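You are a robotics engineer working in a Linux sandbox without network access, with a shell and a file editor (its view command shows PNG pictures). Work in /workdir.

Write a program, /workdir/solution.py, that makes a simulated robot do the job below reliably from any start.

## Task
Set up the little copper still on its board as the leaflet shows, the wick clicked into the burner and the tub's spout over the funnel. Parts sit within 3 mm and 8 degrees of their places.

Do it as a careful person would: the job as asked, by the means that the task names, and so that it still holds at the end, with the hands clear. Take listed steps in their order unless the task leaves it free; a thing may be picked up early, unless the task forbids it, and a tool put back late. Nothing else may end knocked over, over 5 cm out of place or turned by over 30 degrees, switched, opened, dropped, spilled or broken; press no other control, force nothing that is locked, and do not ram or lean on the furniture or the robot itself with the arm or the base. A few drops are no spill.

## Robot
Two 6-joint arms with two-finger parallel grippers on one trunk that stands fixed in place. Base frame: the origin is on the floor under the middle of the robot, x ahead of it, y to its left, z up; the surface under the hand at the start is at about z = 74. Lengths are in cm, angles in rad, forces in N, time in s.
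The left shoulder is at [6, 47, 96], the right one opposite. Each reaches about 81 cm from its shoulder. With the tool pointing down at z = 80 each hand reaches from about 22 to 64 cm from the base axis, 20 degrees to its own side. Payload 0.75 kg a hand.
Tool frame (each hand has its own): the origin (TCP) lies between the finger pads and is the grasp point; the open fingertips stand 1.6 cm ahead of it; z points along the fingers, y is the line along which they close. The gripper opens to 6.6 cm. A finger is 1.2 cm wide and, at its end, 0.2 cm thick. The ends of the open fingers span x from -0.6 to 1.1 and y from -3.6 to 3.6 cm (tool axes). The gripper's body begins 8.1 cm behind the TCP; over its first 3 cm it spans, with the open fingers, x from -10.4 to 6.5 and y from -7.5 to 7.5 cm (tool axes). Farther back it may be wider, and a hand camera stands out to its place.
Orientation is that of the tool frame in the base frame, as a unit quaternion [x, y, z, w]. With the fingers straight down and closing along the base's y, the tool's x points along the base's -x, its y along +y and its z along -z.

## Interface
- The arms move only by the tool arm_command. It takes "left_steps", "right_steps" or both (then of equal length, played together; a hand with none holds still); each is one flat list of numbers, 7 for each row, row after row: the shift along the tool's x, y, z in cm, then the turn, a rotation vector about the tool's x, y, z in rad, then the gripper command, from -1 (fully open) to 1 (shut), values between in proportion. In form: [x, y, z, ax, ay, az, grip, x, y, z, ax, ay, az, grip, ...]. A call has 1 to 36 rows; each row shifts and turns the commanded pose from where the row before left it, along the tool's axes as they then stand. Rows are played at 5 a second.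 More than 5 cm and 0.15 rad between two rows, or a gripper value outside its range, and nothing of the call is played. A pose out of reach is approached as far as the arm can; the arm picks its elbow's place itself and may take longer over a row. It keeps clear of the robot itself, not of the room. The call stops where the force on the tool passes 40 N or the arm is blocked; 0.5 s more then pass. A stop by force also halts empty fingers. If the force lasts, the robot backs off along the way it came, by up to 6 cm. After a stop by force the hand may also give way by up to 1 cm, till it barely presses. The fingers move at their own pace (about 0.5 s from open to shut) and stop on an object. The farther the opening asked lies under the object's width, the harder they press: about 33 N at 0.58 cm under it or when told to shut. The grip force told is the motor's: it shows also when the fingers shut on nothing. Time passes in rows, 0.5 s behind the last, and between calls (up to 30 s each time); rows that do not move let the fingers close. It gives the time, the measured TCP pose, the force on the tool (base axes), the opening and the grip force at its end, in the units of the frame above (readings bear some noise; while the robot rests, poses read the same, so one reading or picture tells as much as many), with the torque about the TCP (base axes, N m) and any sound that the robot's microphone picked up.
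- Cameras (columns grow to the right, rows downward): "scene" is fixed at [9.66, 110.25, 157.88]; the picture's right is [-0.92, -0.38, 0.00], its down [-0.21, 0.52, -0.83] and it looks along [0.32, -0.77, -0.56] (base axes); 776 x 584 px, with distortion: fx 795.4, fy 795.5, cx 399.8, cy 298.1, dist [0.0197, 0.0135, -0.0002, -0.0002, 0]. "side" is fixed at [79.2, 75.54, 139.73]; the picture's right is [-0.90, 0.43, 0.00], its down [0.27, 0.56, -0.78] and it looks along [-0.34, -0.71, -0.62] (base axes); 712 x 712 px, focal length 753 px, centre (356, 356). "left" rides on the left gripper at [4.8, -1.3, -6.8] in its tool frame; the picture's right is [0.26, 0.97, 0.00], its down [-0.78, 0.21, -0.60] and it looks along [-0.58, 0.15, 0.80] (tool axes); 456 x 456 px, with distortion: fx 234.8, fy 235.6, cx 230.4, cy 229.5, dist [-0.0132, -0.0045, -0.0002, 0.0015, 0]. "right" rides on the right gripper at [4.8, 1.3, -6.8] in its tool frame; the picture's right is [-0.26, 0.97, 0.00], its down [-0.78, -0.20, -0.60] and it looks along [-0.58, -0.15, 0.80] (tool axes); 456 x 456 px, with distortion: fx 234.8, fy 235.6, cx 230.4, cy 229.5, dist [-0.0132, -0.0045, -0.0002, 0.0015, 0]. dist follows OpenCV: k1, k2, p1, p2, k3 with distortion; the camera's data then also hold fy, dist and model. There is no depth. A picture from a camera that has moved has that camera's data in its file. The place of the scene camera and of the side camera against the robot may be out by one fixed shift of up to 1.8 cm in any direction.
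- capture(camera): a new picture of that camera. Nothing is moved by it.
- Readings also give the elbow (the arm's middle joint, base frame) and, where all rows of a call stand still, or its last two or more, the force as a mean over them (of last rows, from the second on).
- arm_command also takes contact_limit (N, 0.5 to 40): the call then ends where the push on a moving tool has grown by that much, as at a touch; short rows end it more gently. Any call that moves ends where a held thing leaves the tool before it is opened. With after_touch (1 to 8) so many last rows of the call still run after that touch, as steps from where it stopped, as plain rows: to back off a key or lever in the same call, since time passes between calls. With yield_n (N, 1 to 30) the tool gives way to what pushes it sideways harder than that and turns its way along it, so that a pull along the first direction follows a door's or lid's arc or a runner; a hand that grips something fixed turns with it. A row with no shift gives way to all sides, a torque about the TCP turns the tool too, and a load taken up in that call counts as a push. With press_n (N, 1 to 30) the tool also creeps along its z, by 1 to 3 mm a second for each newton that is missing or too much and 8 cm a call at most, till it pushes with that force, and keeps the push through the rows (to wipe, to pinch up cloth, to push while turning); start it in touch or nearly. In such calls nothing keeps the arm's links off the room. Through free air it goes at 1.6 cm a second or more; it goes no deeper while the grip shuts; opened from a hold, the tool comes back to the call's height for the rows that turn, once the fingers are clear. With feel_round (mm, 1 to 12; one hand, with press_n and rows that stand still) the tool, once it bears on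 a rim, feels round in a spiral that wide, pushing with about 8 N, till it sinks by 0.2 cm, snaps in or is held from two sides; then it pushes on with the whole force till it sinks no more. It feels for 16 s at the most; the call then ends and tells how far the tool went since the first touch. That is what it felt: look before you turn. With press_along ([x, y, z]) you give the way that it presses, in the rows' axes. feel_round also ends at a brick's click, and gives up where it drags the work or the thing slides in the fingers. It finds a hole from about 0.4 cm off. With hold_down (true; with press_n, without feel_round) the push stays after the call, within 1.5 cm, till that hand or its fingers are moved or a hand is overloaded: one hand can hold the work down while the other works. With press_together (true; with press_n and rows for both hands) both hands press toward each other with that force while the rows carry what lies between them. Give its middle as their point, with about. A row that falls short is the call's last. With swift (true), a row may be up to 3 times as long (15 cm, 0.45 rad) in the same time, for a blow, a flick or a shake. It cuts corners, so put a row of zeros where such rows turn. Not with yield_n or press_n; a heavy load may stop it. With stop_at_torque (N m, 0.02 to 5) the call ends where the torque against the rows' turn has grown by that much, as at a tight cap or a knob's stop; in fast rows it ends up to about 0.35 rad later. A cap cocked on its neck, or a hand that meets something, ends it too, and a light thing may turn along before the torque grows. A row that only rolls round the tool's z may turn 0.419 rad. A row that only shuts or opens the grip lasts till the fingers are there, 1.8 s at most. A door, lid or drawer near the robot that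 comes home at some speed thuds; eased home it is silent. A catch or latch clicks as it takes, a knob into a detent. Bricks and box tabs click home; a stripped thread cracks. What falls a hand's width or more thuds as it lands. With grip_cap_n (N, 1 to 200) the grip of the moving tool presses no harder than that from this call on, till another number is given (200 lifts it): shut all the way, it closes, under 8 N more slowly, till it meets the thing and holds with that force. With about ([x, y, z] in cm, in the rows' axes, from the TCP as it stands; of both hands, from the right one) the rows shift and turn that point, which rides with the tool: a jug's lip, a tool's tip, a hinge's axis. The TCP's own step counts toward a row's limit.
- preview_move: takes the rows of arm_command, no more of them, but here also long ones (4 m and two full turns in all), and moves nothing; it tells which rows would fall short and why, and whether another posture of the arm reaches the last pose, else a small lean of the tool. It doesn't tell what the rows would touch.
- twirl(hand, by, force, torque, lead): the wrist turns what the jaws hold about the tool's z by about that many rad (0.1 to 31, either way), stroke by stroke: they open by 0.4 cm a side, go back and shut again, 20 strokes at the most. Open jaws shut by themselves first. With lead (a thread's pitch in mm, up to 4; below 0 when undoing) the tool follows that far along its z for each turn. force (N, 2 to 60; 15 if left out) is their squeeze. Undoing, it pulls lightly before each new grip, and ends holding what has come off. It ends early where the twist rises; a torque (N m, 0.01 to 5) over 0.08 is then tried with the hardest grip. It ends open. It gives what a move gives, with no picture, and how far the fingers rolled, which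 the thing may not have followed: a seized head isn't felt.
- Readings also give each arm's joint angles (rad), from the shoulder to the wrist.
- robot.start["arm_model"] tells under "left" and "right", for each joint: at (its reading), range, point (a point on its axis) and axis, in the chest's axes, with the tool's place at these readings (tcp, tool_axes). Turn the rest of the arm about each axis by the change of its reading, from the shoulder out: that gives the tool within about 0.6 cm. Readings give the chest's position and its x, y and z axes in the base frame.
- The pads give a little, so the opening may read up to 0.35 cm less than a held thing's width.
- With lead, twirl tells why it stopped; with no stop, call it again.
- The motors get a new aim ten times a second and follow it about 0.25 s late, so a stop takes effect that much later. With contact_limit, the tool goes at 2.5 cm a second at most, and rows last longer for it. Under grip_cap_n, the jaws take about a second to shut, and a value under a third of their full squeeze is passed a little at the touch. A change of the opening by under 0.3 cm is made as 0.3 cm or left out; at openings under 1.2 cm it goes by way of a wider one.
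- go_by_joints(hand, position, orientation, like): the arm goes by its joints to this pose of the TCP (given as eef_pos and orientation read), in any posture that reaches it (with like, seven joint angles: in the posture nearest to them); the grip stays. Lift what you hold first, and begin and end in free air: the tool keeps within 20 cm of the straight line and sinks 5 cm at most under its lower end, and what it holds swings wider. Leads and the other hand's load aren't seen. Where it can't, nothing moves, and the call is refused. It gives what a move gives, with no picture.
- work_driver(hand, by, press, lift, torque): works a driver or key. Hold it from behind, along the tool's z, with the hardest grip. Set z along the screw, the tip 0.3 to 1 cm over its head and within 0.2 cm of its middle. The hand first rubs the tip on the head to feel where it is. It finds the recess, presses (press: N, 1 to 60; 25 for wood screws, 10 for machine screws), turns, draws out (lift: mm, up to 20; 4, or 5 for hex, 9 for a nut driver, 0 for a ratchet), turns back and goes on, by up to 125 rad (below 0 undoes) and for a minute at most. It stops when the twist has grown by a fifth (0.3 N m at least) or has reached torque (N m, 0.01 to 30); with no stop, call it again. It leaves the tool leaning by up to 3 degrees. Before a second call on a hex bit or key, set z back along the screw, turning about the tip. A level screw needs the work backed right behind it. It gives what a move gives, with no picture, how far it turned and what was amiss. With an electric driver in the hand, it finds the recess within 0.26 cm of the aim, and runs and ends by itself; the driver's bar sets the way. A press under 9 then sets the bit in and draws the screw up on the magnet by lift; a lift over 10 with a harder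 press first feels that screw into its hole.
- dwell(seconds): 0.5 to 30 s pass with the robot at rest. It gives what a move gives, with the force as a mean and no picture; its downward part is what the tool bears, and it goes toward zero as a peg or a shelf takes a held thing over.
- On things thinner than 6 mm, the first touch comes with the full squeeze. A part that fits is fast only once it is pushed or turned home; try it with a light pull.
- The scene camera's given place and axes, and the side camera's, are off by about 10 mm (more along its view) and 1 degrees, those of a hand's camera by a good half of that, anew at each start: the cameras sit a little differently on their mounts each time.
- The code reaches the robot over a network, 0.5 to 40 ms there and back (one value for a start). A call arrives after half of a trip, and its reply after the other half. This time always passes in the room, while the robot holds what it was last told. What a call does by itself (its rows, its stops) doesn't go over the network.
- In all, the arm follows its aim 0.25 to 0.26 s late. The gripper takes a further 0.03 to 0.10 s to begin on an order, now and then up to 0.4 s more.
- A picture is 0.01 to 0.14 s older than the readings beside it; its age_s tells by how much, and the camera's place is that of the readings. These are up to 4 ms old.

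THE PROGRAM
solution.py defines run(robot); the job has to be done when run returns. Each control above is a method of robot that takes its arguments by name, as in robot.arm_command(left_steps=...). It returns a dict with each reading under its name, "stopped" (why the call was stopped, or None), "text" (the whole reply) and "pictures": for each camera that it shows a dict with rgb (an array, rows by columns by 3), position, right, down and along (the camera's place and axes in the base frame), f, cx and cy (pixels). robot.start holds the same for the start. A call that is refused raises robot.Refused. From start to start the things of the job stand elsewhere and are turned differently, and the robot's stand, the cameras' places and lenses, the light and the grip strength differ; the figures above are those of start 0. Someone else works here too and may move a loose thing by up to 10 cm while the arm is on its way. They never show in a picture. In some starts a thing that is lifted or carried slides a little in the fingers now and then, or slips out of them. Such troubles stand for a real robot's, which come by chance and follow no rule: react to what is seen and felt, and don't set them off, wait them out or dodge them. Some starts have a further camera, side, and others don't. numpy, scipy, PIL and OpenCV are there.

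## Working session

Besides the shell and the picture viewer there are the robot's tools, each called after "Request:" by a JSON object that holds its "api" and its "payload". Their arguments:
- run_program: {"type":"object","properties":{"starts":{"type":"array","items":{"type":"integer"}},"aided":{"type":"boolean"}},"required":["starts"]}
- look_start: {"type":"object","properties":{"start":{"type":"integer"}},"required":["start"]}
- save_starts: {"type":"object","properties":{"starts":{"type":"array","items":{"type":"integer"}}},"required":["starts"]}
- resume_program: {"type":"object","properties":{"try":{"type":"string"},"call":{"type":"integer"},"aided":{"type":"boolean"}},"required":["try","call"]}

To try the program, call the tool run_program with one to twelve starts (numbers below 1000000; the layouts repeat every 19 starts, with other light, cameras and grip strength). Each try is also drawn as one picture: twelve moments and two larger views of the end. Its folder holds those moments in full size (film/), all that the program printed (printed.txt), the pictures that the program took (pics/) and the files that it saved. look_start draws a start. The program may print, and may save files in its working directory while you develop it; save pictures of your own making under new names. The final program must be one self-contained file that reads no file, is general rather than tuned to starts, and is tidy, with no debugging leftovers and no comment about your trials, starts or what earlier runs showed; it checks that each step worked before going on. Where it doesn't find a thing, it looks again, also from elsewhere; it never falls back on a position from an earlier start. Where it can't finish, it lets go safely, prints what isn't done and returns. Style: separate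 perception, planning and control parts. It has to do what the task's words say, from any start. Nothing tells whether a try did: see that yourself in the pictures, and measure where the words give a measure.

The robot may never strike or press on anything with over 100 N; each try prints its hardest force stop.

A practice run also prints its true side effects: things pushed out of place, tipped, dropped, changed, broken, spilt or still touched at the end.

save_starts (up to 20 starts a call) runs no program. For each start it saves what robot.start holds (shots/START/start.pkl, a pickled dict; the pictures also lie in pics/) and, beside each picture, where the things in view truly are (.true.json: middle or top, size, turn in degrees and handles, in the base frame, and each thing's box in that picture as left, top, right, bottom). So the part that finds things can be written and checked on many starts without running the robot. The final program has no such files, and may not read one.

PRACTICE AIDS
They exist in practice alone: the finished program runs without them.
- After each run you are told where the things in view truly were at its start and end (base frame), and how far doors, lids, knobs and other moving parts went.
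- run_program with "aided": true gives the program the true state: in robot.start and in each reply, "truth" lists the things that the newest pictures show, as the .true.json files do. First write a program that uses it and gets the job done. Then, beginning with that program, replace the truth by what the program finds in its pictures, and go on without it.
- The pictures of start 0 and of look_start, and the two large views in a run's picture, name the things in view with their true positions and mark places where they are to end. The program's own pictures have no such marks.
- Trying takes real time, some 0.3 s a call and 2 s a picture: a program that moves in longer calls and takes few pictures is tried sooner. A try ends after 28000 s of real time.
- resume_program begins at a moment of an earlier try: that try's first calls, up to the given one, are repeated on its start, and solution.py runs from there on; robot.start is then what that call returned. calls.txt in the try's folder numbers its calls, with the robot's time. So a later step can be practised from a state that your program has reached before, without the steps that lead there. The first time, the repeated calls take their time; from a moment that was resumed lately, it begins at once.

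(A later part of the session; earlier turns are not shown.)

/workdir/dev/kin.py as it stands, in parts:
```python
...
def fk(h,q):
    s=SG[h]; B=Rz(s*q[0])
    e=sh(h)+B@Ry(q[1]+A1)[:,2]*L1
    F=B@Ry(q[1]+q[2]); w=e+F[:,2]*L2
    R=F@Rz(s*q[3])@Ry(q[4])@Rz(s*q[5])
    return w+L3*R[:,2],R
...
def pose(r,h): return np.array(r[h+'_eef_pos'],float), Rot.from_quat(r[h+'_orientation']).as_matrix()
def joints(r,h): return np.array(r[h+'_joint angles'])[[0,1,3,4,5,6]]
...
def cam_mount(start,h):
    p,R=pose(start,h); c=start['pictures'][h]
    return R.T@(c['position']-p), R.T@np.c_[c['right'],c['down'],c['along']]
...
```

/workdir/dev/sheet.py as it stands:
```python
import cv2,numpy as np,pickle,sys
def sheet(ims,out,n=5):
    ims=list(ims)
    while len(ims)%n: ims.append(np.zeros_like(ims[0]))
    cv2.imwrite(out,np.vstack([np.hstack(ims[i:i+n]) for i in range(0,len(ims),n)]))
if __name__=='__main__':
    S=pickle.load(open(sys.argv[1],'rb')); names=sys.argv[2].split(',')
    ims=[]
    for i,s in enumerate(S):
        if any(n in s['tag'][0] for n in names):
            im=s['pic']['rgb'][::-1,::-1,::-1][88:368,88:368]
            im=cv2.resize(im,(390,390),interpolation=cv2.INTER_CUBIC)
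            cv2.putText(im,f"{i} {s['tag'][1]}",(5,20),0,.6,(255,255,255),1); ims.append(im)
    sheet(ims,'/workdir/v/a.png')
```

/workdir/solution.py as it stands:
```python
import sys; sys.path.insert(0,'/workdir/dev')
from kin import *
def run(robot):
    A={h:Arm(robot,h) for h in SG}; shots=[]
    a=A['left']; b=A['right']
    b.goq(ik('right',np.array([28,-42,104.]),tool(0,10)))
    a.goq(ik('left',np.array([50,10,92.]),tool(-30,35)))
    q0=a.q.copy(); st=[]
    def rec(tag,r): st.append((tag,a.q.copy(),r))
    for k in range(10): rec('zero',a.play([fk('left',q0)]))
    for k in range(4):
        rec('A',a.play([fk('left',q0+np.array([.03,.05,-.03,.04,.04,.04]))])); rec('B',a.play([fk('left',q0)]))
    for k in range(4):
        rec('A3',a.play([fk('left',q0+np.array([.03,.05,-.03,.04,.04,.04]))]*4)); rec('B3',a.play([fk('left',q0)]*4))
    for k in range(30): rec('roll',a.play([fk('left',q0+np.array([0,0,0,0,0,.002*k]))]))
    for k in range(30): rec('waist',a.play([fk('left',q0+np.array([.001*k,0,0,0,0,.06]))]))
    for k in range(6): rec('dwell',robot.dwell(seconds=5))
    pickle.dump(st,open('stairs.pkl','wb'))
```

Request:
{"api": "run_program", "payload": {"starts": [0], "aided": true}}

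```text
start 0: the program ran to its end; ended at 104 s after 94 calls; force stops 0; side effects: none; picture: runs/008_start0/film.png
truly, at the start (base frame, cm): still board middle [53.0, 5.0, 75.5], turned -90.0 degrees; spirit burner middle [42.5, 47.9, 75.3], turned 29.0 degrees; iron trivet middle [45.8, 27.8, 77.1], turned -105.0 degrees; copper boiler middle [61.6, 29.0, 78.4], turned -88.0 degrees; mash sieve middle [66.6, 11.0, 75.6], turned -98.0 degrees; copper helmet middle [51.6, 43.9, 77.3], turned -105.0 degrees; oak pillar middle [64.6, -38.1, 78.3], turned 83.0 degrees; cooling tub middle [61.6, -27.6, 77.9], turned -1.0 degrees; copper coil middle [65.1, -7.6, 78.2], turned 12.0 degrees; swan neck pipe middle [35.2, -1.8, 79.5], turned -88.0 degrees; dial thermometer middle [39.6, 15.7, 75.7], turned 118.0 degrees; blue flask middle [62.5, -17.8, 76.8], turned 169.0 degrees; small funnel middle [44.1, -20.7, 75.5], turned 142.0 degrees; wick plug middle [34.2, 31.1, 75.0], turned 54.0 degrees; pipe holder middle [35.1, 1.2, 76.5], turned -88.0 degrees
truly, at the end (base frame, cm): still board middle [53.0, 5.0, 75.5], turned -90.0 degrees; spirit burner middle [42.5, 47.9, 75.3], turned 29.0 degrees; iron trivet middle [45.8, 27.8, 77.1], turned -105.0 degrees; copper boiler middle [61.6, 29.0, 78.4], turned -88.0 degrees; mash sieve middle [66.6, 11.0, 75.6], turned -98.0 degrees; copper helmet middle [51.6, 43.9, 77.3], turned -105.0 degrees; oak pillar middle [64.6, -38.1, 78.3], turned 83.0 degrees; cooling tub middle [61.6, -27.6, 77.9], turned -1.0 degrees; copper coil middle [65.1, -7.6, 78.2], turned 12.0 degrees; swan neck pipe middle [35.2, -1.8, 79.5], turned -88.0 degrees; dial thermometer middle [39.6, 15.7, 75.7],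 turned 118.0 degrees; blue flask middle [62.5, -17.8, 76.8], turned 169.0 degrees; small funnel middle [44.1, -20.7, 75.5], turned 142.0 degrees; wick plug middle [34.2, 31.1, 75.0], turned 54.0 degrees; pipe holder middle [35.1, 1.2, 76.5], turned -88.0 degrees; leaflet middle [81.9, 10.2, 87.3], turned -87.0 degrees
```

```bash
cd /workdir; python3 - <<'E'
import sys; sys.path.insert(0,'/workdir/dev')
from kin import *
S=pickle.load(open('/workdir/runs/008_start0/stairs.pkl','rb'))
np.set_printoptions(precision=1,suppress=True,linewidth=160)
for i,(t,q,r) in enumerate(S):
    if t in('roll','waist') and i%2: continue
    p,R=pose(r,'left'); P,RR=fk('left',q)
    print(t,r['time_s'],((joints(r,'left')-q)*1000).round().astype(int),(p-P)*10,r['left_contact_force'])
E
```

```text
zero 4.8 [  7 -11  -5  -2   9  13] [-1.1 -2.8  8. ] [1.4, -3.7, 4.2]
zero 5.5 [  7 -11  -5  -2   9  13] [-1.2 -2.6  7.7] [0.5, -1.9, 3.4]
zero 6.2 [  7 -11  -5  -2   8  13] [-1.  -2.4  7.3] [1.6, -2.2, 2.3]
zero 6.9 [  5 -11  -4  -2   8  13] [-1.1 -2.2  7. ] [0.6, -2.3, 4.0]
zero 7.6 [  5 -11  -4  -2   8  13] [-1.1 -2.   6.9] [0.2, -1.2, 3.7]
zero 8.3 [ 5 -9 -4 -2  8 13] [-1.2 -1.9  6.6] [0.1, -1.3, 3.0]
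zero 9.1 [ 5 -9 -4 -2  8 13] [-1.3 -2.   6.3] [0.7, -0.3, 3.1]
zero 9.8 [ 5 -9 -2 -2  8 13] [-1.3 -1.9  6.1] [-1.2, -0.6, 2.3]
zero 10.5 [ 5 -9 -2 -2  8 13] [-1.3 -1.8  5.9] [-1.1, -0.7, 3.1]
zero 11.2 [ 5 -9 -2 -2  8 13] [-1.3 -1.6  5.7] [0.1, -0.3, 2.4]
A 11.9 [ -2 -12   9  -2   3  -6] [0.1 3.  3.8] [-8.2, 8.8, -0.7]
B 12.7 [ 5 31 -9  8 13  0] [ -2.8  -2.  -15.2] [10.2, -8.6, -1.0]
A 13.4 [ -2 -14  11  -2   1  -4] [-0.6  2.5  4.5] [-9.1, 8.2, -1.0]
B 14.2 [  5  31 -12   8  15  -2] [ -1.9  -1.8 -14.5] [9.3, -8.7, -1.9]
A 14.9 [ -4 -10   4   0   4  -6] [0.5 2.5 4.5] [-8.9, 9.7, -0.4]
B 15.6 [  3  38 -18  14  16  -2] [ -1.5  -2.4 -16.3] [9.8, -9.9, -0.4]
A 16.3 [-4 -8  6  0  4 -4] [0.8 2.7 2.5] [-8.1, 9.5, -0.2]
B 17.0 [  5  35 -19  10  20   3] [ -1.6  -2.5 -14.9] [9.8, -9.7, -1.8]
A3 18.3 [ -2  -7   0   5   6 -11] [0.3 1.3 3.4] [-6.4, 7.5, 0.5]
B3 19.6 [  8  35 -14  -4  15  12] [ -1.8  -2.9 -15.4] [9.7, -9.8, -2.2]
A3 21.0 [ -4 -10  11   2  -1  -2] [-0.1  3.   2.6] [-7.7, 7.8, -0.4]
B3 22.3 [  0  33  -9  17   9 -11] [ -1.3  -0.5 -16.9] [8.5, -9.1, -2.5]
A3 23.6 [ -4 -12  11   3   3  -6] [-0.6  3.2  3.6] [-7.8, 8.3, -0.1]
B3 24.9 [ 5 26  2  1  6  5] [ -3.1   0.1 -16.1] [8.9, -9.2, -2.3]
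A3 26.2 [ -1 -12  12   2  -1   1] [-1.4  2.6  2.3] [-7.4, 7.6, -1.0]
B3 27.5 [ 5 29 -4  1  8  6] [ -2.4  -0.5 -16.4] [9.6, -8.0, -2.1]
roll 28.2 [ 5 29 -4  1  8  6] [ -2.4  -0.4 -16.3] [8.5, -8.0, -2.2]
roll 29.7 [ 3 29 -2  1  8  2] [ -2.4  -0.1 -16.1] [7.3, -7.8, -2.0]
roll 31.1 [ 3 28 -2  1  8 -3] [ -2.4  -0.  -15.8] [4.3, -5.0, -2.4]
roll 32.5 [ 3 28 -2  1  6 -2] [ -2.2   0.1 -15.4] [7.3, -7.6, -1.7]
roll 34.0 [ 3 26  0  1  4 -3] [ -2.3  -0.  -15.1] [8.7, -8.2, -2.1]
roll 35.4 [ 3 26  0  1  4 -7] [ -2.3   0.1 -14.9] [7.2, -6.3, -2.3]
roll 36.8 [ 3 24  0  1  8 -5] [ -2.4   0.5 -14.8] [1.2, -2.2, -3.0]
roll 38.4 [ 2 24  2  7  2 -9] [ -2.3   0.2 -14.2] [2.0, -2.6, -3.0]
roll 39.9 [ 2 22  2  5  6 -3] [ -2.3   0.8 -14. ] [5.2, -4.9, -2.6]
roll 41.3 [ 2 22  2  5  6 -7] [ -2.2   0.6 -13.5] [5.3, -5.8, -3.7]
roll 42.7 [ 2 22  2  3  6 -2] [ -2.    0.9 -13.2] [4.5, -3.2, -2.1]
roll 44.2 [ 2 21  2  7  6 -8] [ -2.4   1.1 -13.1] [7.0, -4.7, -2.0]
roll 45.7 [ 2 21  2  3  6 -1] [ -2.2   1.4 -12.8] [5.4, -5.2, -2.7]
roll 47.1 [ 2 19  2  1  6 -4] [ -2.2   1.5 -12.6] [4.6, -4.5, -2.5]
roll 48.5 [ 2 19  3  1  6 -8] [ -1.8   1.5 -12.2] [4.8, -5.1, -3.3]
waist 50.0 [ 2 19  3  1  6 -3] [ -1.7   1.5 -11.8] [2.3, -3.4, -1.7]
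waist 51.4 [ 0 17  3  1  6 -3] [ -1.    2.4 -11.6] [3.9, -3.7, -1.3]
waist 52.8 [-2 17  2  0  6  1] [ -0.3   3.  -11.2] [2.0, -1.2, -2.8]
waist 54.2 [-1 17  2 -2  6  6] [ -0.6   2.4 -10.7] [1.1, 0.5, -2.7]
waist 55.6 [-3 17  2  3  2 -1] [ -0.4   2.2 -10.1] [4.0, -2.7, -2.5]
waist 57.1 [-3 15  2  3  2 -3] [ 0.2  3.  -9.9] [2.7, -2.5, -3.1]
waist 58.5 [-2 15  2  3  6 -3] [-0.6  2.2 -9.7] [3.4, -1.6, -2.7]
waist 59.9 [-2 15  2  1  8  1] [-0.8  2.2 -9.7] [1.0, 1.1, -3.3]
waist 61.5 [-2 15  2  3  8 -3] [-0.6  2.5 -9.4] [2.3, -1.7, -2.4]
waist 62.9 [ 1 14  2  1  9  1] [-1.7  1.7 -8.9] [-0.2, 0.5, -2.4]
waist 64.3 [-1 14  0  0  9  2] [-1.   2.1 -8.6] [2.5, -1.8, -2.8]
waist 65.7 [-1 14  0  0  9 -1] [-0.8  2.4 -8.7] [2.8, -3.1, -1.5]
waist 67.2 [ 0 14  0  0 11 -1] [-0.9  2.1 -8.2] [3.2, -2.9, -2.5]
waist 68.6 [ 0 12  0  0 11  1] [-1.1  2.  -8.1] [3.8, -2.6, -1.5]
waist 70.0 [ 1 12  0 -4 11  4] [-1.4  2.  -7.6] [4.9, -3.8, -0.8]
dwell 76.2 [ 2 10  0 -4 11  4] [-1.5  1.5 -6.8] [1.6, -1.7, -2.0]
dwell 81.8 [ 2  8  0 -4 11  4] [-1.7  1.2 -5.9] [1.6, -0.8, -2.1]
dwell 87.2 [ 2  8  0 -4 13  4] [-1.8  1.1 -5.3] [0.9, -1.2, -0.3]
dwell 92.8 [ 2  7  0 -4 13  4] [-1.9  0.9 -4.6] [2.2, -1.5, -0.8]
dwell 98.3 [ 4  7  0 -4 13  4] [-1.9  0.8 -4.1] [0.6, -1.8, -1.3]
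dwell 103.8 [ 4  5  0 -4 13  4] [-2.   0.5 -3.6] [1.3, -1.3, -1.2]
```

```bash
cd /workdir
mkdir -p src; cat > src/a_geometry.py <<'E'
import time

import cv2
import numpy as np
from scipy.spatial import ConvexHull, cKDTree
from scipy.spatial.transform import Rotation

# =====================================================================================
# Geometry (cm, rad; a pose is a 4 x 4 matrix, a twist is [shift, turn] about the origin)
# =====================================================================================

UP = np.array([0.0, 0.0, 1.0])
DEG = np.pi / 180


def unit(v):
    v = np.asarray(v, float)
    return v / (np.linalg.norm(v, axis=-1, keepdims=True) + 1e-12)


def wrap(angle):
    return (angle + np.pi) % (2 * np.pi) - np.pi


def rot_y(a):
    c, s = np.cos(a), np.sin(a)
    return np.array([[c, 0, s], [0, 1, 0], [-s, 0, c]])


def rot_z(a):
    c, s = np.cos(a), np.sin(a)
    return np.array([[c, -s, 0], [s, c, 0], [0, 0, 1]])


def skew(v):
    return np.array([[0, -v[2], v[1]], [v[2], 0, -v[0]], [-v[1], v[0], 0]])


def rot_exp(v):
    return cv2.Rodrigues(np.array(v, float))[0]


def rot_log(rotation):
    return Rotation.from_matrix(rotation).as_rotvec()


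def rot_onto(axis, start=UP):
    """The shortest turn that takes the direction start to the direction axis."""
    axis, start = unit(axis), unit(start)
    cross = np.cross(start, axis)
    if np.linalg.norm(cross) < 1e-9:
        return np.eye(3) if axis @ start > 0 else rot_y(np.pi)
    return rot_exp(unit(cross) * np.arctan2(np.linalg.norm(cross), axis @ start))


def pose(position=(0, 0, 0), rotation=None):
    result = np.eye(4)
    result[:3, 3] = position
    if rotation is not None:
        result[:3, :3] = rotation
    return result


def inverse(a):
    return pose(-a[:3, :3].T @ a[:3, 3], a[:3, :3].T)


def apply(a, points):
    return np.asarray(points, float) @ a[:3, :3].T + a[:3, 3]


def shifted(a, shift):
    return pose(a[:3, 3] + shift, a[:3, :3])


def nudged(a, step):
    """The pose a, shifted by step[:3] and turned about its own origin by step[3:]."""
    return pose(a[:3, 3] + step[:3], rot_exp(step[3:]) @ a[:3, :3])


def difference(a, b):
    """The step that nudges pose b to pose a."""
    return np.r_[a[:3, 3] - b[:3, 3], rot_log(a[:3, :3] @ b[:3, :3].T)]


def adjoint(origin, axes=None):
    """Maps a step about origin, given in these axes, to a twist."""
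    axes = np.eye(3) if axes is None else axes
    result = np.zeros((6, 6))
    result[:3, :3] = result[3:, 3:] = axes
    result[:3, 3:] = skew(origin) @ axes
    return result


def heading(v):
    return np.arctan2(v[1], v[0])
E
cat > src/b_shapes.py <<'E'

# =====================================================================================
# Solids: each can list its edges as seen from a point, and be hit by rays
# =====================================================================================


class Lathe:
    """An outline of (radius, height) points, counter-clockwise, turned round its z axis."""

    def __init__(self, outline, paint, place=None, rims=True, flanks=True):
        self.outline = np.array(outline, float)
        self.paint, self.rims, self.flanks = paint, rims, flanks
        self.place = pose() if place is None else place
        self.start = self.outline
        self.run = np.roll(self.outline, -1, axis=0) - self.outline
        self.normal = unit(self.run[:, ::-1] * [1, -1])
        self.solid = self.start[:, 0] + np.abs(self.run[:, 0]) > 1e-6
        low, high = self.outline[:, 1].min(), self.outline[:, 1].max()
        self.middle = np.array([0, 0, (low + high) / 2])
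        self.reach = np.hypot(self.outline[:, 0].max(), (high - low) / 2)

    def edges(self, eye, spacing):
        """Points, tangents, outward directions and whether each is on a contour."""
        found = []
        before = np.roll(self.normal, 1, axis=0)
        for (r, z), n0, n1 in zip(self.outline, before, self.normal):
            if r < 1e-6 or not self.rims:
                continue
            count = int(np.clip(2 * np.pi * r / spacing, 12, 160))
            angle = (np.arange(count) + 0.37) * 2 * np.pi / count
            out = np.c_[np.cos(angle), np.sin(angle), np.zeros(count)]
            points = r * out + z * UP
            view = unit(eye - points)
            face0, face1 = ((view * (n[0] * out + n[1] * UP)).sum(1) > 0 for n in (n0, n1))
            contour = (face0 != face1) & (n0[0] * n1[1] - n0[1] * n1[0] > 0)
            keep = contour | (face0 & face1 & (n0 @ n1 < 0.8))
            mean = unit(n0 + n1)
            found.append([a[keep] for a in (points, np.cross(UP, out), mean[0] * out + mean[1] * UP, contour)])
        for (r, z), run, n in zip(self.start[self.solid], self.run[self.solid], self.normal[self.solid]):
            length = np.linalg.norm(run)
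            if n[0] < 0.05 or length < 0.4 * spacing or not self.flanks:
                continue
            cosine = (r - n[1] * (eye[2] - z) / n[0]) / (np.hypot(eye[0], eye[1]) + 1e-9)
            if abs(cosine) >= 1:
                continue
            count = int(np.ceil(length / spacing))
            along = ((np.arange(count) + 0.5) / count)[:, None]
            for side in (-1, 1):
                out = rot_z(heading(eye) + side * np.arccos(cosine))[:, 0]
                line = run[0] * out + run[1] * UP
                ones = np.ones((count, 1))
                found.append([r * out + z * UP + along * line, ones * line / length,
                              ones * (n[0] * out + n[1] * UP), np.ones(count, bool)])
        return found

    def hit(self, eye, rays):
        """How far each ray goes before it meets the solid."""
        (r0, z0), (dr, dz) = self.start[self.solid].T, self.run[self.solid].T
        flat = np.abs(dz) < 1e-6
        slope = dr / np.where(flat, 1, dz)
        base, grow = r0 + slope * (eye[2] - z0), slope * rays[:, 2:]
        across, toward = (rays[:, :2] ** 2).sum(1)[:, None], (rays[:, :2] @ eye[:2])[:, None]
        a, b, c = across - grow ** 2, toward - base * grow, eye[:2] @ eye[:2] - base ** 2
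        with np.errstate(invalid="ignore", divide="ignore"):
            root = np.sqrt(b * b - a * c)
            best = np.full(len(rays), np.inf)
            for t in ((-b - root) / a, (-b + root) / a):
                part = (eye[2] + t * rays[:, 2:] - z0) / dz
                best = np.minimum(best, np.where((part >= 0) & (part <= 1) & (t > 0) & ~flat, t, np.inf).min(1))
            if flat.any():
                t = (z0[flat] - eye[2]) / rays[:, 2:]
                part = (np.sqrt(eye[:2] @ eye[:2] + 2 * t * toward + t * t * across) - r0[flat]) / dr[flat]
                best = np.minimum(best, np.where((part >= 0) & (part <= 1) & (t > 0), t, np.inf).min(1))
        return best


class Convex:
    """The convex hull of some corners; lines lists the edges that may be matched in pictures."""

    def __init__(self, corners, paint, lines=(), place=None):
        self.corners, self.paint = np.array(corners, float), paint
        self.lines = np.array(lines, float).reshape(-1, 2, 3)
        self.place = pose() if place is None else place
        self.planes = np.unique(ConvexHull(self.corners).equations.round(6), axis=0)
        self.middle = (self.corners.min(0) + self.corners.max(0)) / 2
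        self.reach = np.linalg.norm(self.corners - self.middle, axis=1).max()

    def edges(self, eye, spacing):
        found = []
        for a, b in self.lines:
            count = int(np.clip(np.linalg.norm(b - a) / spacing, 2, 70))
            faces = self.planes[np.argsort(-(self.planes @ np.r_[(a + b) / 2, 1]))[:2]]
            facing = faces @ np.r_[eye, 1] > 0
            ones = np.ones((count, 1))
            found.append([a + (np.arange(count)[:, None] + 0.5) / count * (b - a), ones * unit(b - a),
                          ones * unit(faces[:, :3].sum(0)), np.full(count, facing[0] != facing[1])])
        return found

    def hit(self, eye, rays):
        rate = rays @ self.planes[:, :3].T
        rate = np.where(np.abs(rate) < 1e-9, 1e-9, rate)
        t = -(self.planes @ np.r_[eye, 1]) / rate
        enter, leave = np.where(rate < 0, t, 0).max(1), np.where(rate > 0, t, np.inf).min(1)
        return np.where(enter < leave, enter, np.inf)


def block(low, high, paint, place=None):
    corners = np.array([[x, y, z] for x in (low[0], high[0]) for y in (low[1], high[1]) for z in (low[2], high[2])])
    lines = [(a, b) for i, a in enumerate(corners) for b in corners[:i] if (a != b).sum() == 1]
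    return Convex(corners, paint, lines, place)


def ring(inner, outer, low, high, paint, x=0.0):
    return Lathe([(inner, low), (outer, low), (outer, high), (inner, high)], paint, pose((x, 0, 0)))


def tube(path, radius, paint):
    """A round tube along a path of (x, z) points."""
    path = np.array([(x, 0, z) for x, z in path], float)
    return [Lathe([(0, 0), (radius, 0), (radius, length), (0, length)], paint, pose(a, rot_onto(b - a)), rims=False)
            for a, b, length in zip(path, path[1:], np.linalg.norm(np.diff(path, axis=0), axis=1))]


def cast(solids, eye, rays):
    """For (solid, pose) pairs and unit rays: the range of the first hit, and which pair it is on."""
    depth, which = np.full(len(rays), np.inf), np.full(len(rays), -1)
    for index, (solid, place) in enumerate(solids):
        to_middle = apply(place, solid.middle) - eye
        near = np.flatnonzero(to_middle @ to_middle - np.maximum(rays @ to_middle, 0) ** 2 < solid.reach ** 2)
        if len(near):
            t = solid.hit((eye - place[:3, 3]) @ place[:3, :3], rays[near] @ place[:3, :3])
            first = t < depth[near]
            depth[near[first]], which[near[first]] = t[first], index
    return depth, which
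E
cat > dev/models0.py <<'E'
def shapes():
    S={}
    S['board']=[block((-15,-6.5,0),(15,6.5,1.4),'walnut'),ring(4.55,4.95,1.4,1.9,'brass',-8),ring(2.45,2.85,1.4,1.9,'brass',-8),ring(2.15,2.5,1.4,1.9,'brass',11.5),
        Lathe([(0,1.4),(.8,1.4),(.8,2.85),(.65,3),(0,3)],'brass',pose((4,0,0)))]
    S['burner']=[Lathe([(0,0),(2.3,0),(2.3,2.2),(1.9,2.6),(.72,2.6),(.62,2.5),(.62,1.6),(0,1.6)],'brass')]
    S['trivet']=[ring(4.0,4.4,0,.8,'iron'),ring(3.9,4.4,5.2,6.2,'iron')]+[block((4.05,-.7,.8),(4.35,.7,5.2),'iron',pose((0,0,0),rot_z(a*np.pi/2+np.pi/4))) for a in range(4)]
    S['boiler']=[Lathe([(0,0),(3.7,0),(3.7,.7),(4.4,.8),(5.3,2.6),(5.35,4.4),(4.3,6.4),(2.65,7.3),(2.65,8.8),(2.35,8.8),(2.3,8.7),(2.3,7),(1.8,7),(1.8,1),(0,1)],'copper')]
    S['sieve']=[Lathe([(0,0),(2.2,0),(2.2,.2),(.3,.2),(.3,2.0),(.75,2.0),(.75,3.05),(.6,3.2),(0,3.2)],'steel')]
    S['helmet']=[Lathe([(0,0),(2.15,0),(2.15,.8),(2.6,1.2),(2.9,2.6),(2.1,4.4),(1.0,5.2),(0,5.2)],'copper'),Lathe([(.6,5.2),(.95,5.2),(.95,6.6),(.7,6.6),(.6,6.5)],'brass')]
    S['pillar']=[Lathe([(0,0),(2.3,0),(2.3,1.1),(1.55,1.6),(1.5,6.6),(2.6,7.3),(2.6,7.9),(1.3,7.9),(1.3,8.4),(1.2,8.5),(0,8.5)],'oak')]
    S['tub']=[Lathe([(0,0),(3.55,0),(3.55,7.8),(3.3,7.8),(3.3,1),(0,1)],'copper')]+tube([(3.5,1.8),(7.2,1.4),(7.5,1.1),(7.5,.6)],.3,'brass')
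    S['coil']=[Lathe([(0,0),(3.2,0),(3.2,.4),(0,.4)],'copper'),Lathe([(2.1,.4),(2.8,.4),(2.8,5.7),(2.1,5.7)],'copper',rims=False),Lathe([(0,6.6),(.95,6.6),(.95,8.4),(.7,8.4),(.6,8.3),(.6,7),(0,7)],'brass')]
    S['flask']=[Lathe([(0,0),(2,0),(2,3.5),(1,4.5),(1,5.6),(.72,5.6),(.72,4.5),(0,4.5)],'glass')]
    S['funnel']=[Lathe([(0,0),(.6,0),(.6,.9),(1.05,.9),(1.05,1.2),(1.9,2.1),(1.9,3.1),(1.55,3.1),(1.55,2.2),(0,1)],'steel')]
    S['wick']=[Lathe([(0,0),(.6,0),(.6,.8),(1,.8),(1,1.8),(.35,1.8),(.35,2.6),(0,2.6)],'steel')]
    S['thermometer']=[Lathe([(0,0),(.3,0),(.3,2.2),(1.9,2.2),(1.9,3.25),(1.78,3.4),(0,3.4)],'steel')]
    S['pipe']=tube([(-6,4.4),(-6,6),(-5.75,6.6),(-5.1,6.85),(5,5),(5.7,4.6),(6,3.8),(6,1.3)],.52,'copper')+[Lathe([(0,6.6),(.65,6.6),(.65,9.1),(.45,9.1),(.38,9),(.38,7.4),(0,7.4)],'brass',pose((-2.4,0,0))),
        Lathe([(0,3),(.5,3),(.5,4.1),(.95,4.1),(.95,4.45),(0,4.45)],'brass',pose((-6,0,0))),Lathe([(0,0),(.5,0),(.5,1),(.95,1),(.95,1.35),(0,1.35)],'brass',pose((6,0,0)))]
    S['holder']=[block((-17.35,-2.6,0),(17.35,2.6,.7),'oak'),ring(.6,1.15,.7,5.1,'oak',-3),ring(.6,1.15,.7,2,'oak',9),ring(.4,1.1,.7,2.6,'oak',-9),ring(.65,1.2,.7,1.8,'oak',-15),ring(.65,1.2,.7,1.8,'oak',15)]
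    return S
E
```

```text
(no output)
```

```bash
cd /workdir; python3 - <<'E'
import sys; sys.path.insert(0,'/workdir/dev')
from kin import *
S=pickle.load(open('/workdir/runs/006_start0/shots.pkl','rb'))
ims=[]
for i in (0,3):
    im=(255*(S[i]['pic']['rgb'][::-1,::-1,::-1][:300]/255.*2.2).clip(0,1)**.8).astype(np.uint8)
    im=cv2.resize(im,None,fx=2,fy=2,interpolation=cv2.INTER_CUBIC); ims.append(im)
cv2.imwrite('v/a.png',np.hstack(ims))
E
```

```text
(no output)
```

View /workdir/v/a.png

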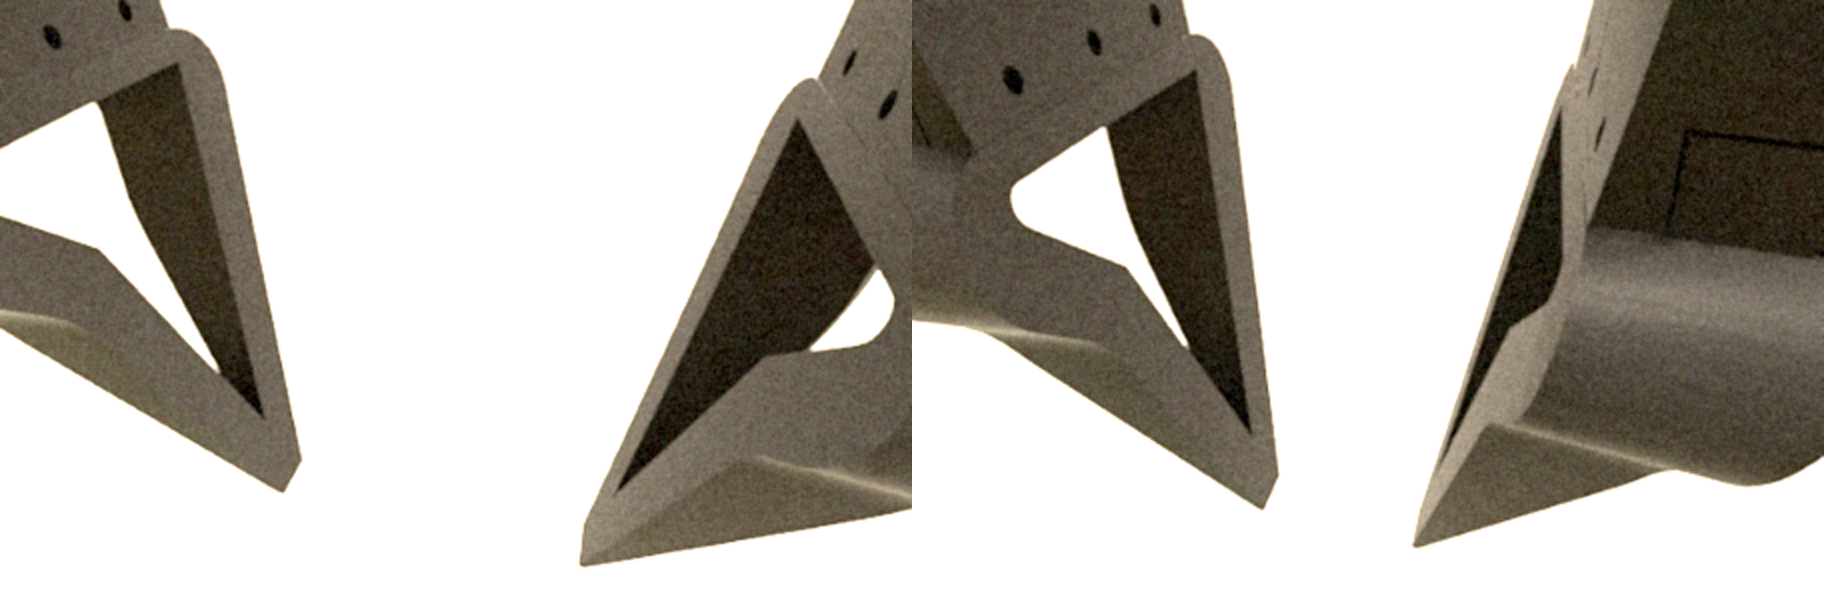

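```bash
cd /workdir; python3 - <<'E'
import sys; sys.path.insert(0,'/workdir/dev')
from kin import *
from scipy.optimize import least_squares
S=pickle.load(open('/workdir/runs/006_start0/shots.pkl','rb'))
t,C=cam_mount({**S[0]['r'],'pictures':{'left':S[0]['pic']}},'left'); print(t,C)
t=np.array([4.75,-1.27,-6.72])
p=S[0]['pic'];K=np.array([[p['f'],0,p['cx']],[0,p['fy'],p['cy']],[0,0,1]])
obs={'tip+':[(283,492),(351,509),(581,566),(502,547)],'tip-':[(301,461),(367,475),(585,524),None],'apex':[(264,418),(339,434),(617,491),None],'wfar':[(178,63),(284,69),(798,118),(648,107)],'wknee':[(99,249),(214,266),(766,357),(597,329)],'knee':[(78,326),(186,343),(745,459),(577,424)],
'round-':[(222,80),(317,75),(775,120),None],'kneeout':[None,(55,322),None,(765,472)],'wnear':[None,(99,195),(896,300),None]}
def proj(X,x):
    Y=(X-t-x[:3])@(Rot.from_rotvec(x[3:6]).as_matrix()@C)
    uv=cv2.projectPoints(Y[None],np.zeros(3),np.zeros(3),K,p['dist'])[0].ravel()
    return (455-uv+.5)*2-.5
def res(x):
    r=[x[0]*100,x[2]*100,x[3]*50,x[4]*50,x[5]*50]
    for i,(k,o) in enumerate(obs.items()):
        X=x[6+3*i:9+3*i]
        for (s,w),uv in zip(((1,3.295),(1,1.65),(-1,3.295),(-1,1.65)),o):
            if uv: r+=list(proj(np.array([X[0],s*(X[1]+w),X[2]]),x)-uv)
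    return r
o=least_squares(res,np.r_[np.zeros(6),np.zeros(3*len(obs))])
print(o.x[:6].round(3),np.abs(o.fun).round(0))
for i,k in enumerate(obs): print(k,o.x[6+3*i:9+3*i].round(2))
E
```

```text
[ 4.78818986 -1.23573173 -6.70769744] [[ 2.57168816e-01 -7.75358387e-01 -5.76815159e-01]
 [ 9.66393264e-01  2.06813624e-01  1.52988476e-01]
 [ 6.24550181e-04 -5.96757435e-01  8.02527818e-01]]
[-0.    -0.643  0.    -0.012  0.    -0.014] [0. 0. 1. 0. 1. 0. 0. 1. 0. 0. 0. 0. 0. 1. 2. 0. 0. 1. 2. 1. 2. 0. 2. 1.
 3. 1. 3. 1. 3. 0. 1. 0. 5. 1. 0. 2. 0. 1. 0. 0. 0. 2. 1. 3. 4. 2. 1. 0.
 0. 0. 7. 0. 5. 0. 1. 1. 4. 1. 3. 0. 4. 0. 3.]
tip+ [0.34 0.06 2.35]
tip- [-0.54  0.01  2.25]
apex [-0.31  0.23  0.5 ]
wfar [-2.16  0.73 -4.79]
wknee [ 0.54  0.65 -3.56]
knee [ 1.43  0.64 -3.04]
round- [-3.13  0.77 -4.46]
kneeout [ 1.6   2.39 -3.14]
wnear [ 1.23  0.88 -4.72]
```

```bash
cd /workdir; cat > src/d_picture.py <<'E'

# =====================================================================================
# Perception: pictures, and where a model's edges lie in them
# =====================================================================================

EDGE_COLOURS = np.array([[0.33, 0.33, 0.33], [0.75, -0.75, 0.0], [0.3, 0.3, -0.6]], np.float32)


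class Picture:
    def __init__(self, camera, data):
        self.camera = camera
        self.rgb = np.asarray(data["rgb"])
        self.size = np.array(self.rgb.shape[1::-1])
        self.focal = np.array([data["f"], data.get("fy", data["f"])])
        self.centre = np.array([data["cx"], data["cy"]])
        self.dist = np.array(data.get("dist", np.zeros(5)), float)
        u, _, v = np.linalg.svd(np.c_[data["right"], data["down"], data["along"]])
        self.told = pose(data["position"], u @ v)
        self.contrast = cv2.GaussianBlur(self.rgb.astype(np.float32) @ EDGE_COLOURS.T, (0, 0), 0.5)

    def project(self, view, points):
        """Pixels of points for a camera at pose view; those out of the lens's range land far outside."""
        local = (np.asarray(points) - view[:3, 3]) @ view[:3, :3]
        x, y = np.moveaxis(local[..., :2] / np.maximum(local[..., 2:], 1e-3), -1, 0)
        r2 = x * x + y * y
        k1, k2, p1, p2, k3 = self.dist
        gain = 1 + r2 * (k1 + r2 * (k2 + r2 * k3))
        bent = np.stack([x * gain + 2 * p1 * x * y + p2 * (r2 + 2 * x * x),
                         y * gain + 2 * p2 * x * y + p1 * (r2 + 2 * y * y)], -1)
        return np.where(((r2 < 3) & (local[..., 2] > 0.5))[..., None], bent * self.focal + self.centre, -1e4)

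    def rays(self, view, pixels):
        matrix = np.array([[self.focal[0], 0, self.centre[0]], [0, self.focal[1], self.centre[1]], [0, 0, 1]])
        flat = cv2.undistortPoints(np.asarray(pixels, float).reshape(-1, 1, 2), matrix, self.dist).reshape(-1, 2)
        return unit(np.c_[flat, np.ones(len(flat))]) @ view[:3, :3].T

    def holds(self, pixels, border=3):
        return ((pixels > border) & (pixels < self.size - 1 - border)).all(-1)

    def edge_strength(self, pixels, normals, offsets):
        """The colour's slope across each edge point, at these offsets along its normal."""
        spots = pixels[:, None] + offsets[:, None] * normals[:, None]
        along = normals[:, None, ::-1] * [1, -1]
        slope = 0
        for side in (-1.3, 0, 1.3):
            for sign in (-1, 1):
                at = (spots + side * along + sign * 0.6 * normals[:, None]).astype(np.float32)
                slope = slope + sign * cv2.remap(self.contrast, at, None, cv2.INTER_CUBIC,
                                                 borderMode=cv2.BORDER_REPLICATE)
        return np.linalg.norm(slope, axis=-1) / 3.6


class Outline:
    """The visible edge points of some bodies, each a list of solids with a pose."""

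    def __init__(self, picture, view, bodies, wanted, step=4.0):
        self.picture = picture
        eye, focal = view[:3, 3], picture.focal[0]
        solids = [(solid, place @ solid.place) for shape, place in bodies.values() for solid in shape]
        found = []
        for index, name in enumerate(wanted):
            shape, body_place = bodies[name]
            for number, solid in enumerate(shape):
                place = body_place @ solid.place
                offset = apply(place, solid.middle) - eye
                distance = np.linalg.norm(offset)
                if offset @ view[:3, 2] < 0.55 * distance - solid.reach:
                    continue
                for points, tangents, outward, contour in solid.edges(apply(inverse(place), eye), step * distance / focal):
                    found.append(np.c_[apply(place, points), tangents @ place[:3, :3].T, outward @ place[:3, :3].T,
                                       contour, np.full((len(points), 2), (index, number))])
        table = np.vstack(found + [np.zeros((0, 12))])
        table = table[picture.holds(picture.project(view, table[:, :3]))]
        sight = table[:, :3] + 0.03 * table[:, 6:9] - eye
        table = table[cast(solids, eye, unit(sight))[0] > np.linalg.norm(sight, axis=1) - 0.12]
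        points = table[:, :3]
        pixels = picture.project(view, points)
        slopes = np.stack([picture.project(view, points + 0.01 * axis) - pixels for axis in np.eye(3)], -1) / 0.01
        normals = unit(np.einsum("nij,nj->ni", slopes, table[:, 3:6]))[:, ::-1] * [1, -1]
        contour = table[:, 9] > 0
        keep = ~self._crowded(pixels, normals, contour, step)
        self.points, self.pixels, self.normals, self.contour = points[keep], pixels[keep], normals[keep], contour[keep]
        self.body, self.solid = table[keep, 10].astype(int), table[keep, 11].astype(int)
        pull = np.einsum("ni,nij->nj", self.normals, slopes[keep])
        self.by_twist = np.c_[pull, np.cross(self.points, pull)]

    @staticmethod
    def _crowded(pixels, normals, contour, step):
        """Creases that run so close beside another edge that the picture blurs the two into one."""
        crowded = np.zeros(len(pixels), bool)
        if len(pixels):
            a, b = cKDTree(pixels).query_pairs(step, output_type="ndarray").T
            gap = np.abs(((pixels[a] - pixels[b]) * normals[a]).sum(1))
            close = (np.abs((normals[a] * normals[b]).sum(1)) > 0.9) & (gap > 0.5) & (gap < 2.5)
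            crowded[a[close]] = crowded[b[close]] = True
        return crowded & ~contour

    def candidates(self, reach, count=4):
        """For each point: the offsets of the strongest picture edges along its normal, and their worth."""
        if not len(self.pixels):
            return np.zeros((0, count)), np.zeros((0, count))
        offsets = np.arange(-reach - 0.5, reach + 0.6, 0.5)
        strength = self.picture.edge_strength(self.pixels, self.normals, offsets)
        left, middle, right = strength[:, :-2], strength[:, 1:-1], strength[:, 2:]
        peak = np.where((middle > left) & (middle >= right), middle, 0)
        where = offsets[1:-1] + 0.25 * (left - right) / np.minimum(left + right - 2 * middle, -1e-6) * (peak > 0)
        best = np.argsort(-peak, axis=1)[:, :count]
        peak, where = np.take_along_axis(peak, best, 1), np.take_along_axis(where, best, 1)
        worth = peak ** 2 / (peak ** 2 + 4.0 ** 2) * np.sqrt(peak / (peak[:, :1] + 1e-6))
        return where, worth * np.where(self.contour, 1.0, 0.6)[:, None]


def soft_match(where, worth, moved, blur):
    """Each point's likely edge offset, and its weight, once the points have moved by so many pixels."""
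    likely = worth * np.exp(-0.5 * ((where - moved[:, None]) / blur) ** 2)
    total = likely.sum(1)
    return (likely * where).sum(1) / (total + 1e-9), total / (total + 0.25)
E
cat >> dev/models0.py <<'E'
FING=dict(tp=(.34,0,2.3),tm=(-.54,0,2.3),apex=(-.31,.2,.5),wfar=(-2.16,.76,-4.79),wknee=(.54,.63,-3.56),knee=(1.43,.58,-3.04),rnd=(-3.13,.73,-4.46),ko=(1.6,2.39,-3.14),tpo=(.34,.15,2.3))
FLINES=[('tp','tm'),('tm','rnd'),('tpo','ko'),('apex','wfar'),('apex','wknee'),('tp','knee')]
def finger(side,F=FING):
    m=np.array([1,side,1]); P={k:np.array(v)*m for k,v in F.items()}
    o=np.array([0,side,0])
    dz=F['tp'][2]-2.3; dx=F['tp'][0]-.34
    def pts(l): return (np.array(l)+[dx,0,dz])*m
    a=Convex([P[k] for k in ('tp','tm','knee','rnd','ko','tpo')]+[P['tm']+.15*o,P['rnd']+1.9*o]+list(pts([(-3.1,.9,-5.5),(-3.1,2.7,-5.5)])),'black',[(P[a],P[b]) for a,b in FLINES])
    b=Convex(pts([(x,y,z) for x,z in ((1.5,-3.15),(2.3,-3.6),(2.6,-4.4),(2.3,-5.3),(2.3,-7.5),(-2.4,-7.5),(-2.4,-5.3)) for y in (.75,2.9)]),'black')
    return [a,b]
E
cat > dev/lib.py <<'E'
import sys,pickle,glob,os
sys.path.insert(0,'/workdir/dev')
for _f in ('src/a_geometry.py','src/b_shapes.py','src/d_picture.py','dev/models0.py'):
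    exec(compile(open('/workdir/'+_f).read(),_f,'exec'))
from sheet import sheet
np.set_printoptions(precision=2,suppress=True,linewidth=170)
SHORT={'plug':'wick'}
def truth_poses(T):
    out={}
    for t in T:
        n=t['name'].split()[-1]; n=SHORT.get(n,n)
        c=np.array(t['centre']); R=rot_z(t['yaw']*DEG); p=np.r_[c[:2],t['foot_top_z'][0]]
        if n=='tub': p=p-2.1*R[:,0]
        if n=='wick' and t['tilt']: R=R@rot_y(t['tilt']*DEG); p=c-1.3*R[:,2]
        out[n]=pose(p,R)
    return out
def draw(pic,o,centre=None,half=110,zoom=3,flip=True,where=None,gain=1.):
    im=cv2.convertScaleAbs(pic.rgb[...,::-1].copy(),alpha=gain)
    if centre is None: centre=pic.size/2
    M=np.array([[zoom,0,zoom*(half-centre[0])],[0,zoom,zoom*(half-centre[1])]],float)
    if flip: M=np.array([[-zoom,0,zoom*(half+centre[0])],[0,-zoom,zoom*(half+centre[1])]],float)
    im=cv2.warpAffine(im,M,(int(2*half*zoom),)*2,flags=cv2.INTER_CUBIC)
    if o is not None:
      for p,c in zip(o.pixels,o.contour):
        q=M[:,:2]@p+M[:,2]
        if (q>-5).all() and (q<2*half*zoom+5).all(): cv2.circle(im,tuple((q*16).astype(int).tolist()),16,(255,255,0) if c else (255,0,255),-1,cv2.LINE_AA,4)
    return im
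def shift_search(pic,o,sel,R=25):
    g=np.stack([cv2.Sobel(pic.contrast,-1,1,0),cv2.Sobel(pic.contrast,-1,0,1)],-1)/8
    maps=[]
    for k in range(8):
        n=np.array([np.cos(k*np.pi/8),np.sin(k*np.pi/8)]); a=np.linalg.norm(g@n,axis=-1); b=np.linalg.norm(g@(n[::-1]*[1,-1]),axis=-1)
        s=np.maximum(a-b,0); maps.append(np.pad(cv2.GaussianBlur((s/(s+5)).astype(np.float32),(0,0),1.),R))
    sc=np.zeros((2*R+1,2*R+1))
    for p,n in zip(o.pixels[sel].round().astype(int),o.normals[sel]):
        sc+=maps[int(round(heading(n)/np.pi*8))%8][p[1]:p[1]+2*R+1,p[0]:p[0]+2*R+1]
    i=np.unravel_index(sc.argmax(),sc.shape); return np.array([i[1]-R,i[0]-R])
def fit_view(pic,view,bodies,wanted,sig=(1.,.06),blurs=(5,3,2,1.2),prior=None):
    prior=view if prior is None else prior
    for bl in blurs:
        o=Outline(pic,view,bodies,wanted); wh,wo=o.candidates(round(2.5*bl+1))
        J=-o.by_twist@adjoint(view[:3,3]); W=np.diag([sig[0]**-2]*3+[sig[1]**-2]*3); d=np.zeros(6); e=difference(view,prior)
        for it in range(6):
            m,w=soft_match(wh,wo,J@d,bl); w=w/bl**2*.3
            d=np.linalg.solve(J.T@(J*w[:,None])+W,J.T@(w*m)-W@e)
        view=nudged(view,d)
    m,w=soft_match(wh,wo,J@d,1.)
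    return view,w.mean() if len(w) else 0
E
cat > dev/fing1.py <<'E'
from lib import *
from kin import cam_mount
S=pickle.load(open('/workdir/runs/006_start0/shots.pkl','rb'))
data=[]  # group,(pic,width)
mount=[]
NOM={h:pose((4.76,s*1.28,-6.73),None) for h,s in (('left',-1),('right',1))}
for i in range(19):
    s=pickle.load(open(f'/workdir/shots/{i}/start.pkl','rb'))
    for h in ('left','right'):
        t,C=cam_mount(s,h); mount.append((h,pose(t,C))); data.append((len(mount)-1,Picture(h,s['pictures'][h]),6.59))
for h in NOM:
    M=np.mean([m for k,m in mount if k==h],0); u,_,v=np.linalg.svd(M[:3,:3]); NOM[h]=pose(M[:3,3],u@v); print(h,M.round(4).tolist())
for s in S[:16]: data.append((int(s['cam']=='right'),Picture(s['cam'],s['pic']),s['r'][s['cam']+'_gripper_width']))
F={k:np.array(v,float) for k,v in FING.items()}
def bodies(w,F): return {'a':(finger(1,F),pose((0,w/2,0))),'b':(finger(-1,F),pose((0,-w/2,0)))}
V=[]
for g,(h,_) in enumerate(mount):
    pic=data[g][1]; best=None; B=bodies(6.59,F)
    dark=(pic.rgb.max(-1)<75)&(pic.rgb.max(-1).astype(int)-pic.rgb.min(-1)<14)
    for dx in (-.6,0,.6):
      for dy in (-.7,0,.7):
        for dz in (0,1):
            v,sc=fit_view(pic,shifted(NOM[h],(dx-.5*dz,dy,dz*.8)),B,['a','b'],sig=(1,.012),blurs=(10,5,2.5,1.2),prior=NOM[h])
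            if best is None or sc>best[0]: best=sc,v
    V.append(best[1]); print(g,h,round(best[0],2),difference(best[1],NOM[h])*[1,1,1,57,57,57])
pickle.dump((data,mount,NOM,V),open('/workdir/dev/fing.pkl','wb'))
E
cd dev; time python3 fing1.py
```

```text
left [[0.2565, -0.7757, -0.5767, 4.7632], [0.9666, 0.2056, 0.1533, -1.2647], [-0.0003, -0.5967, 0.8024, -6.7006], [0.0, 0.0, 0.0, 1.0]]
right [[-0.2559, -0.7757, -0.5769, 4.7471], [0.9667, -0.2051, -0.153, 1.2727], [0.0004, -0.5969, 0.8024, -6.7545], [0.0, 0.0, 0.0, 1.0]]
0 left 0.63 [ 0.07 -0.56 -0.1  -0.21 -0.42 -0.24]
1 right 0.5 [ 0.09  0.81  0.85  0.67 -0.05  1.81]
2 left 0.58 [-0.45 -0.16  0.11 -0.52 -0.89  0.79]
3 right 0.52 [-1.16 -0.45 -0.82 -0.2  -0.98  0.84]
4 left 0.63 [ 0.25  0.45  0.66  0.06 -0.38  0.01]
5 right 0.61 [-0.09 -0.31  0.84  0.08 -0.55  0.53]
6 left 0.6 [ 0.05  0.24  0.91  0.03  0.02 -0.01]
7 right 0.58 [-0.4  -0.37  1.78  0.08 -0.6   0.47]
8 left 0.59 [-1.06 -0.35  0.63 -0.47  0.16  0.2 ]
9 right 0.53 [-0.03 -0.22 -0.28  0.35 -0.59 -0.04]
10 left 0.62 [-0.11  0.31  0.9   0.05 -0.7  -0.04]
11 right 0.63 [-0.48 -0.01  0.24 -0.31 -0.48  0.36]
12 left 0.64 [ 0.21 -0.12  0.15  0.31 -0.14  0.14]
13 right 0.47 [-0.88  0.54  0.98  0.28 -0.78  1.32]
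14 left 0.63 [-0.41 -0.4   0.66 -0.55 -0.15 -0.39]
15 right 0.59 [ 0.18  0.73  0.18 -0.11  0.13 -0.22]
16 left 0.46 [-0.66  0.39 -0.56  0.47 -0.18  0.37]
17 right 0.44 [-0.71 -0.74  0.29  0.59 -0.81  1.34]
18 left 0.64 [ 0.08  0.48  0.85  0.37 -0.16 -0.62]
19 right 0.6 [-0.63  0.15  0.2   0.31 -0.36 -0.22]
20 left 0.57 [-0.86  0.11  0.98  0.17  0.08 -0.33]
21 right 0.58 [-0.93  0.21  0.98  0.3  -0.51  0.36]
22 left 0.63 [-0.16  0.69  0.14 -0.09 -0.03  0.03]
23 right 0.42 [-1.16  0.26 -0.52 -0.41 -0.21 -1.08]
24 left 0.63 [-0.36 -0.21  1.37 -0.24 -0.68 -0.56]
25 right 0.44 [-0.28  0.64  1.48  0.35 -0.7   2.25]
26 left 0.59 [-0.03  0.51 -0.01 -0.04 -0.5   0.03]
27 right 0.64 [-0.04 -0.3   0.77  0.08 -0.3   0.32]
28 left 0.58 [-0.86  0.38  0.97 -0.06 -0.85 -0.02]
29 right 0.59 [-0.2  -0.02  0.67  0.32 -0.28 -0.05]
30 left 0.59 [-0.5   0.2   0.58 -0.01 -0.46 -0.42]
31 right 0.58 [-0.41  0.31  0.43 -0.03 -0.49  0.4 ]
32 left 0.61 [ 0.47 -0.11  0.08 -0.27 -0.58 -0.23]
33 right 0.58 [-0.38 -0.2   0.48  0.04 -0.83  0.02]
34 left 0.66 [ 0.59  0.2   0.86 -0.43 -0.56 -0.46]
35 right 0.62 [-0.91 -0.58  0.85  0.27 -0.01  0.61]
36 left 0.63 [-0.18 -0.39  0.91 -0.04 -0.6  -0.09]
37 right 0.56 [-0.49 -0.23  0.64 -0.03 -0.54 -0.28]
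real	0m21.578s
user	0m21.200s
sys	0m0.535s
```

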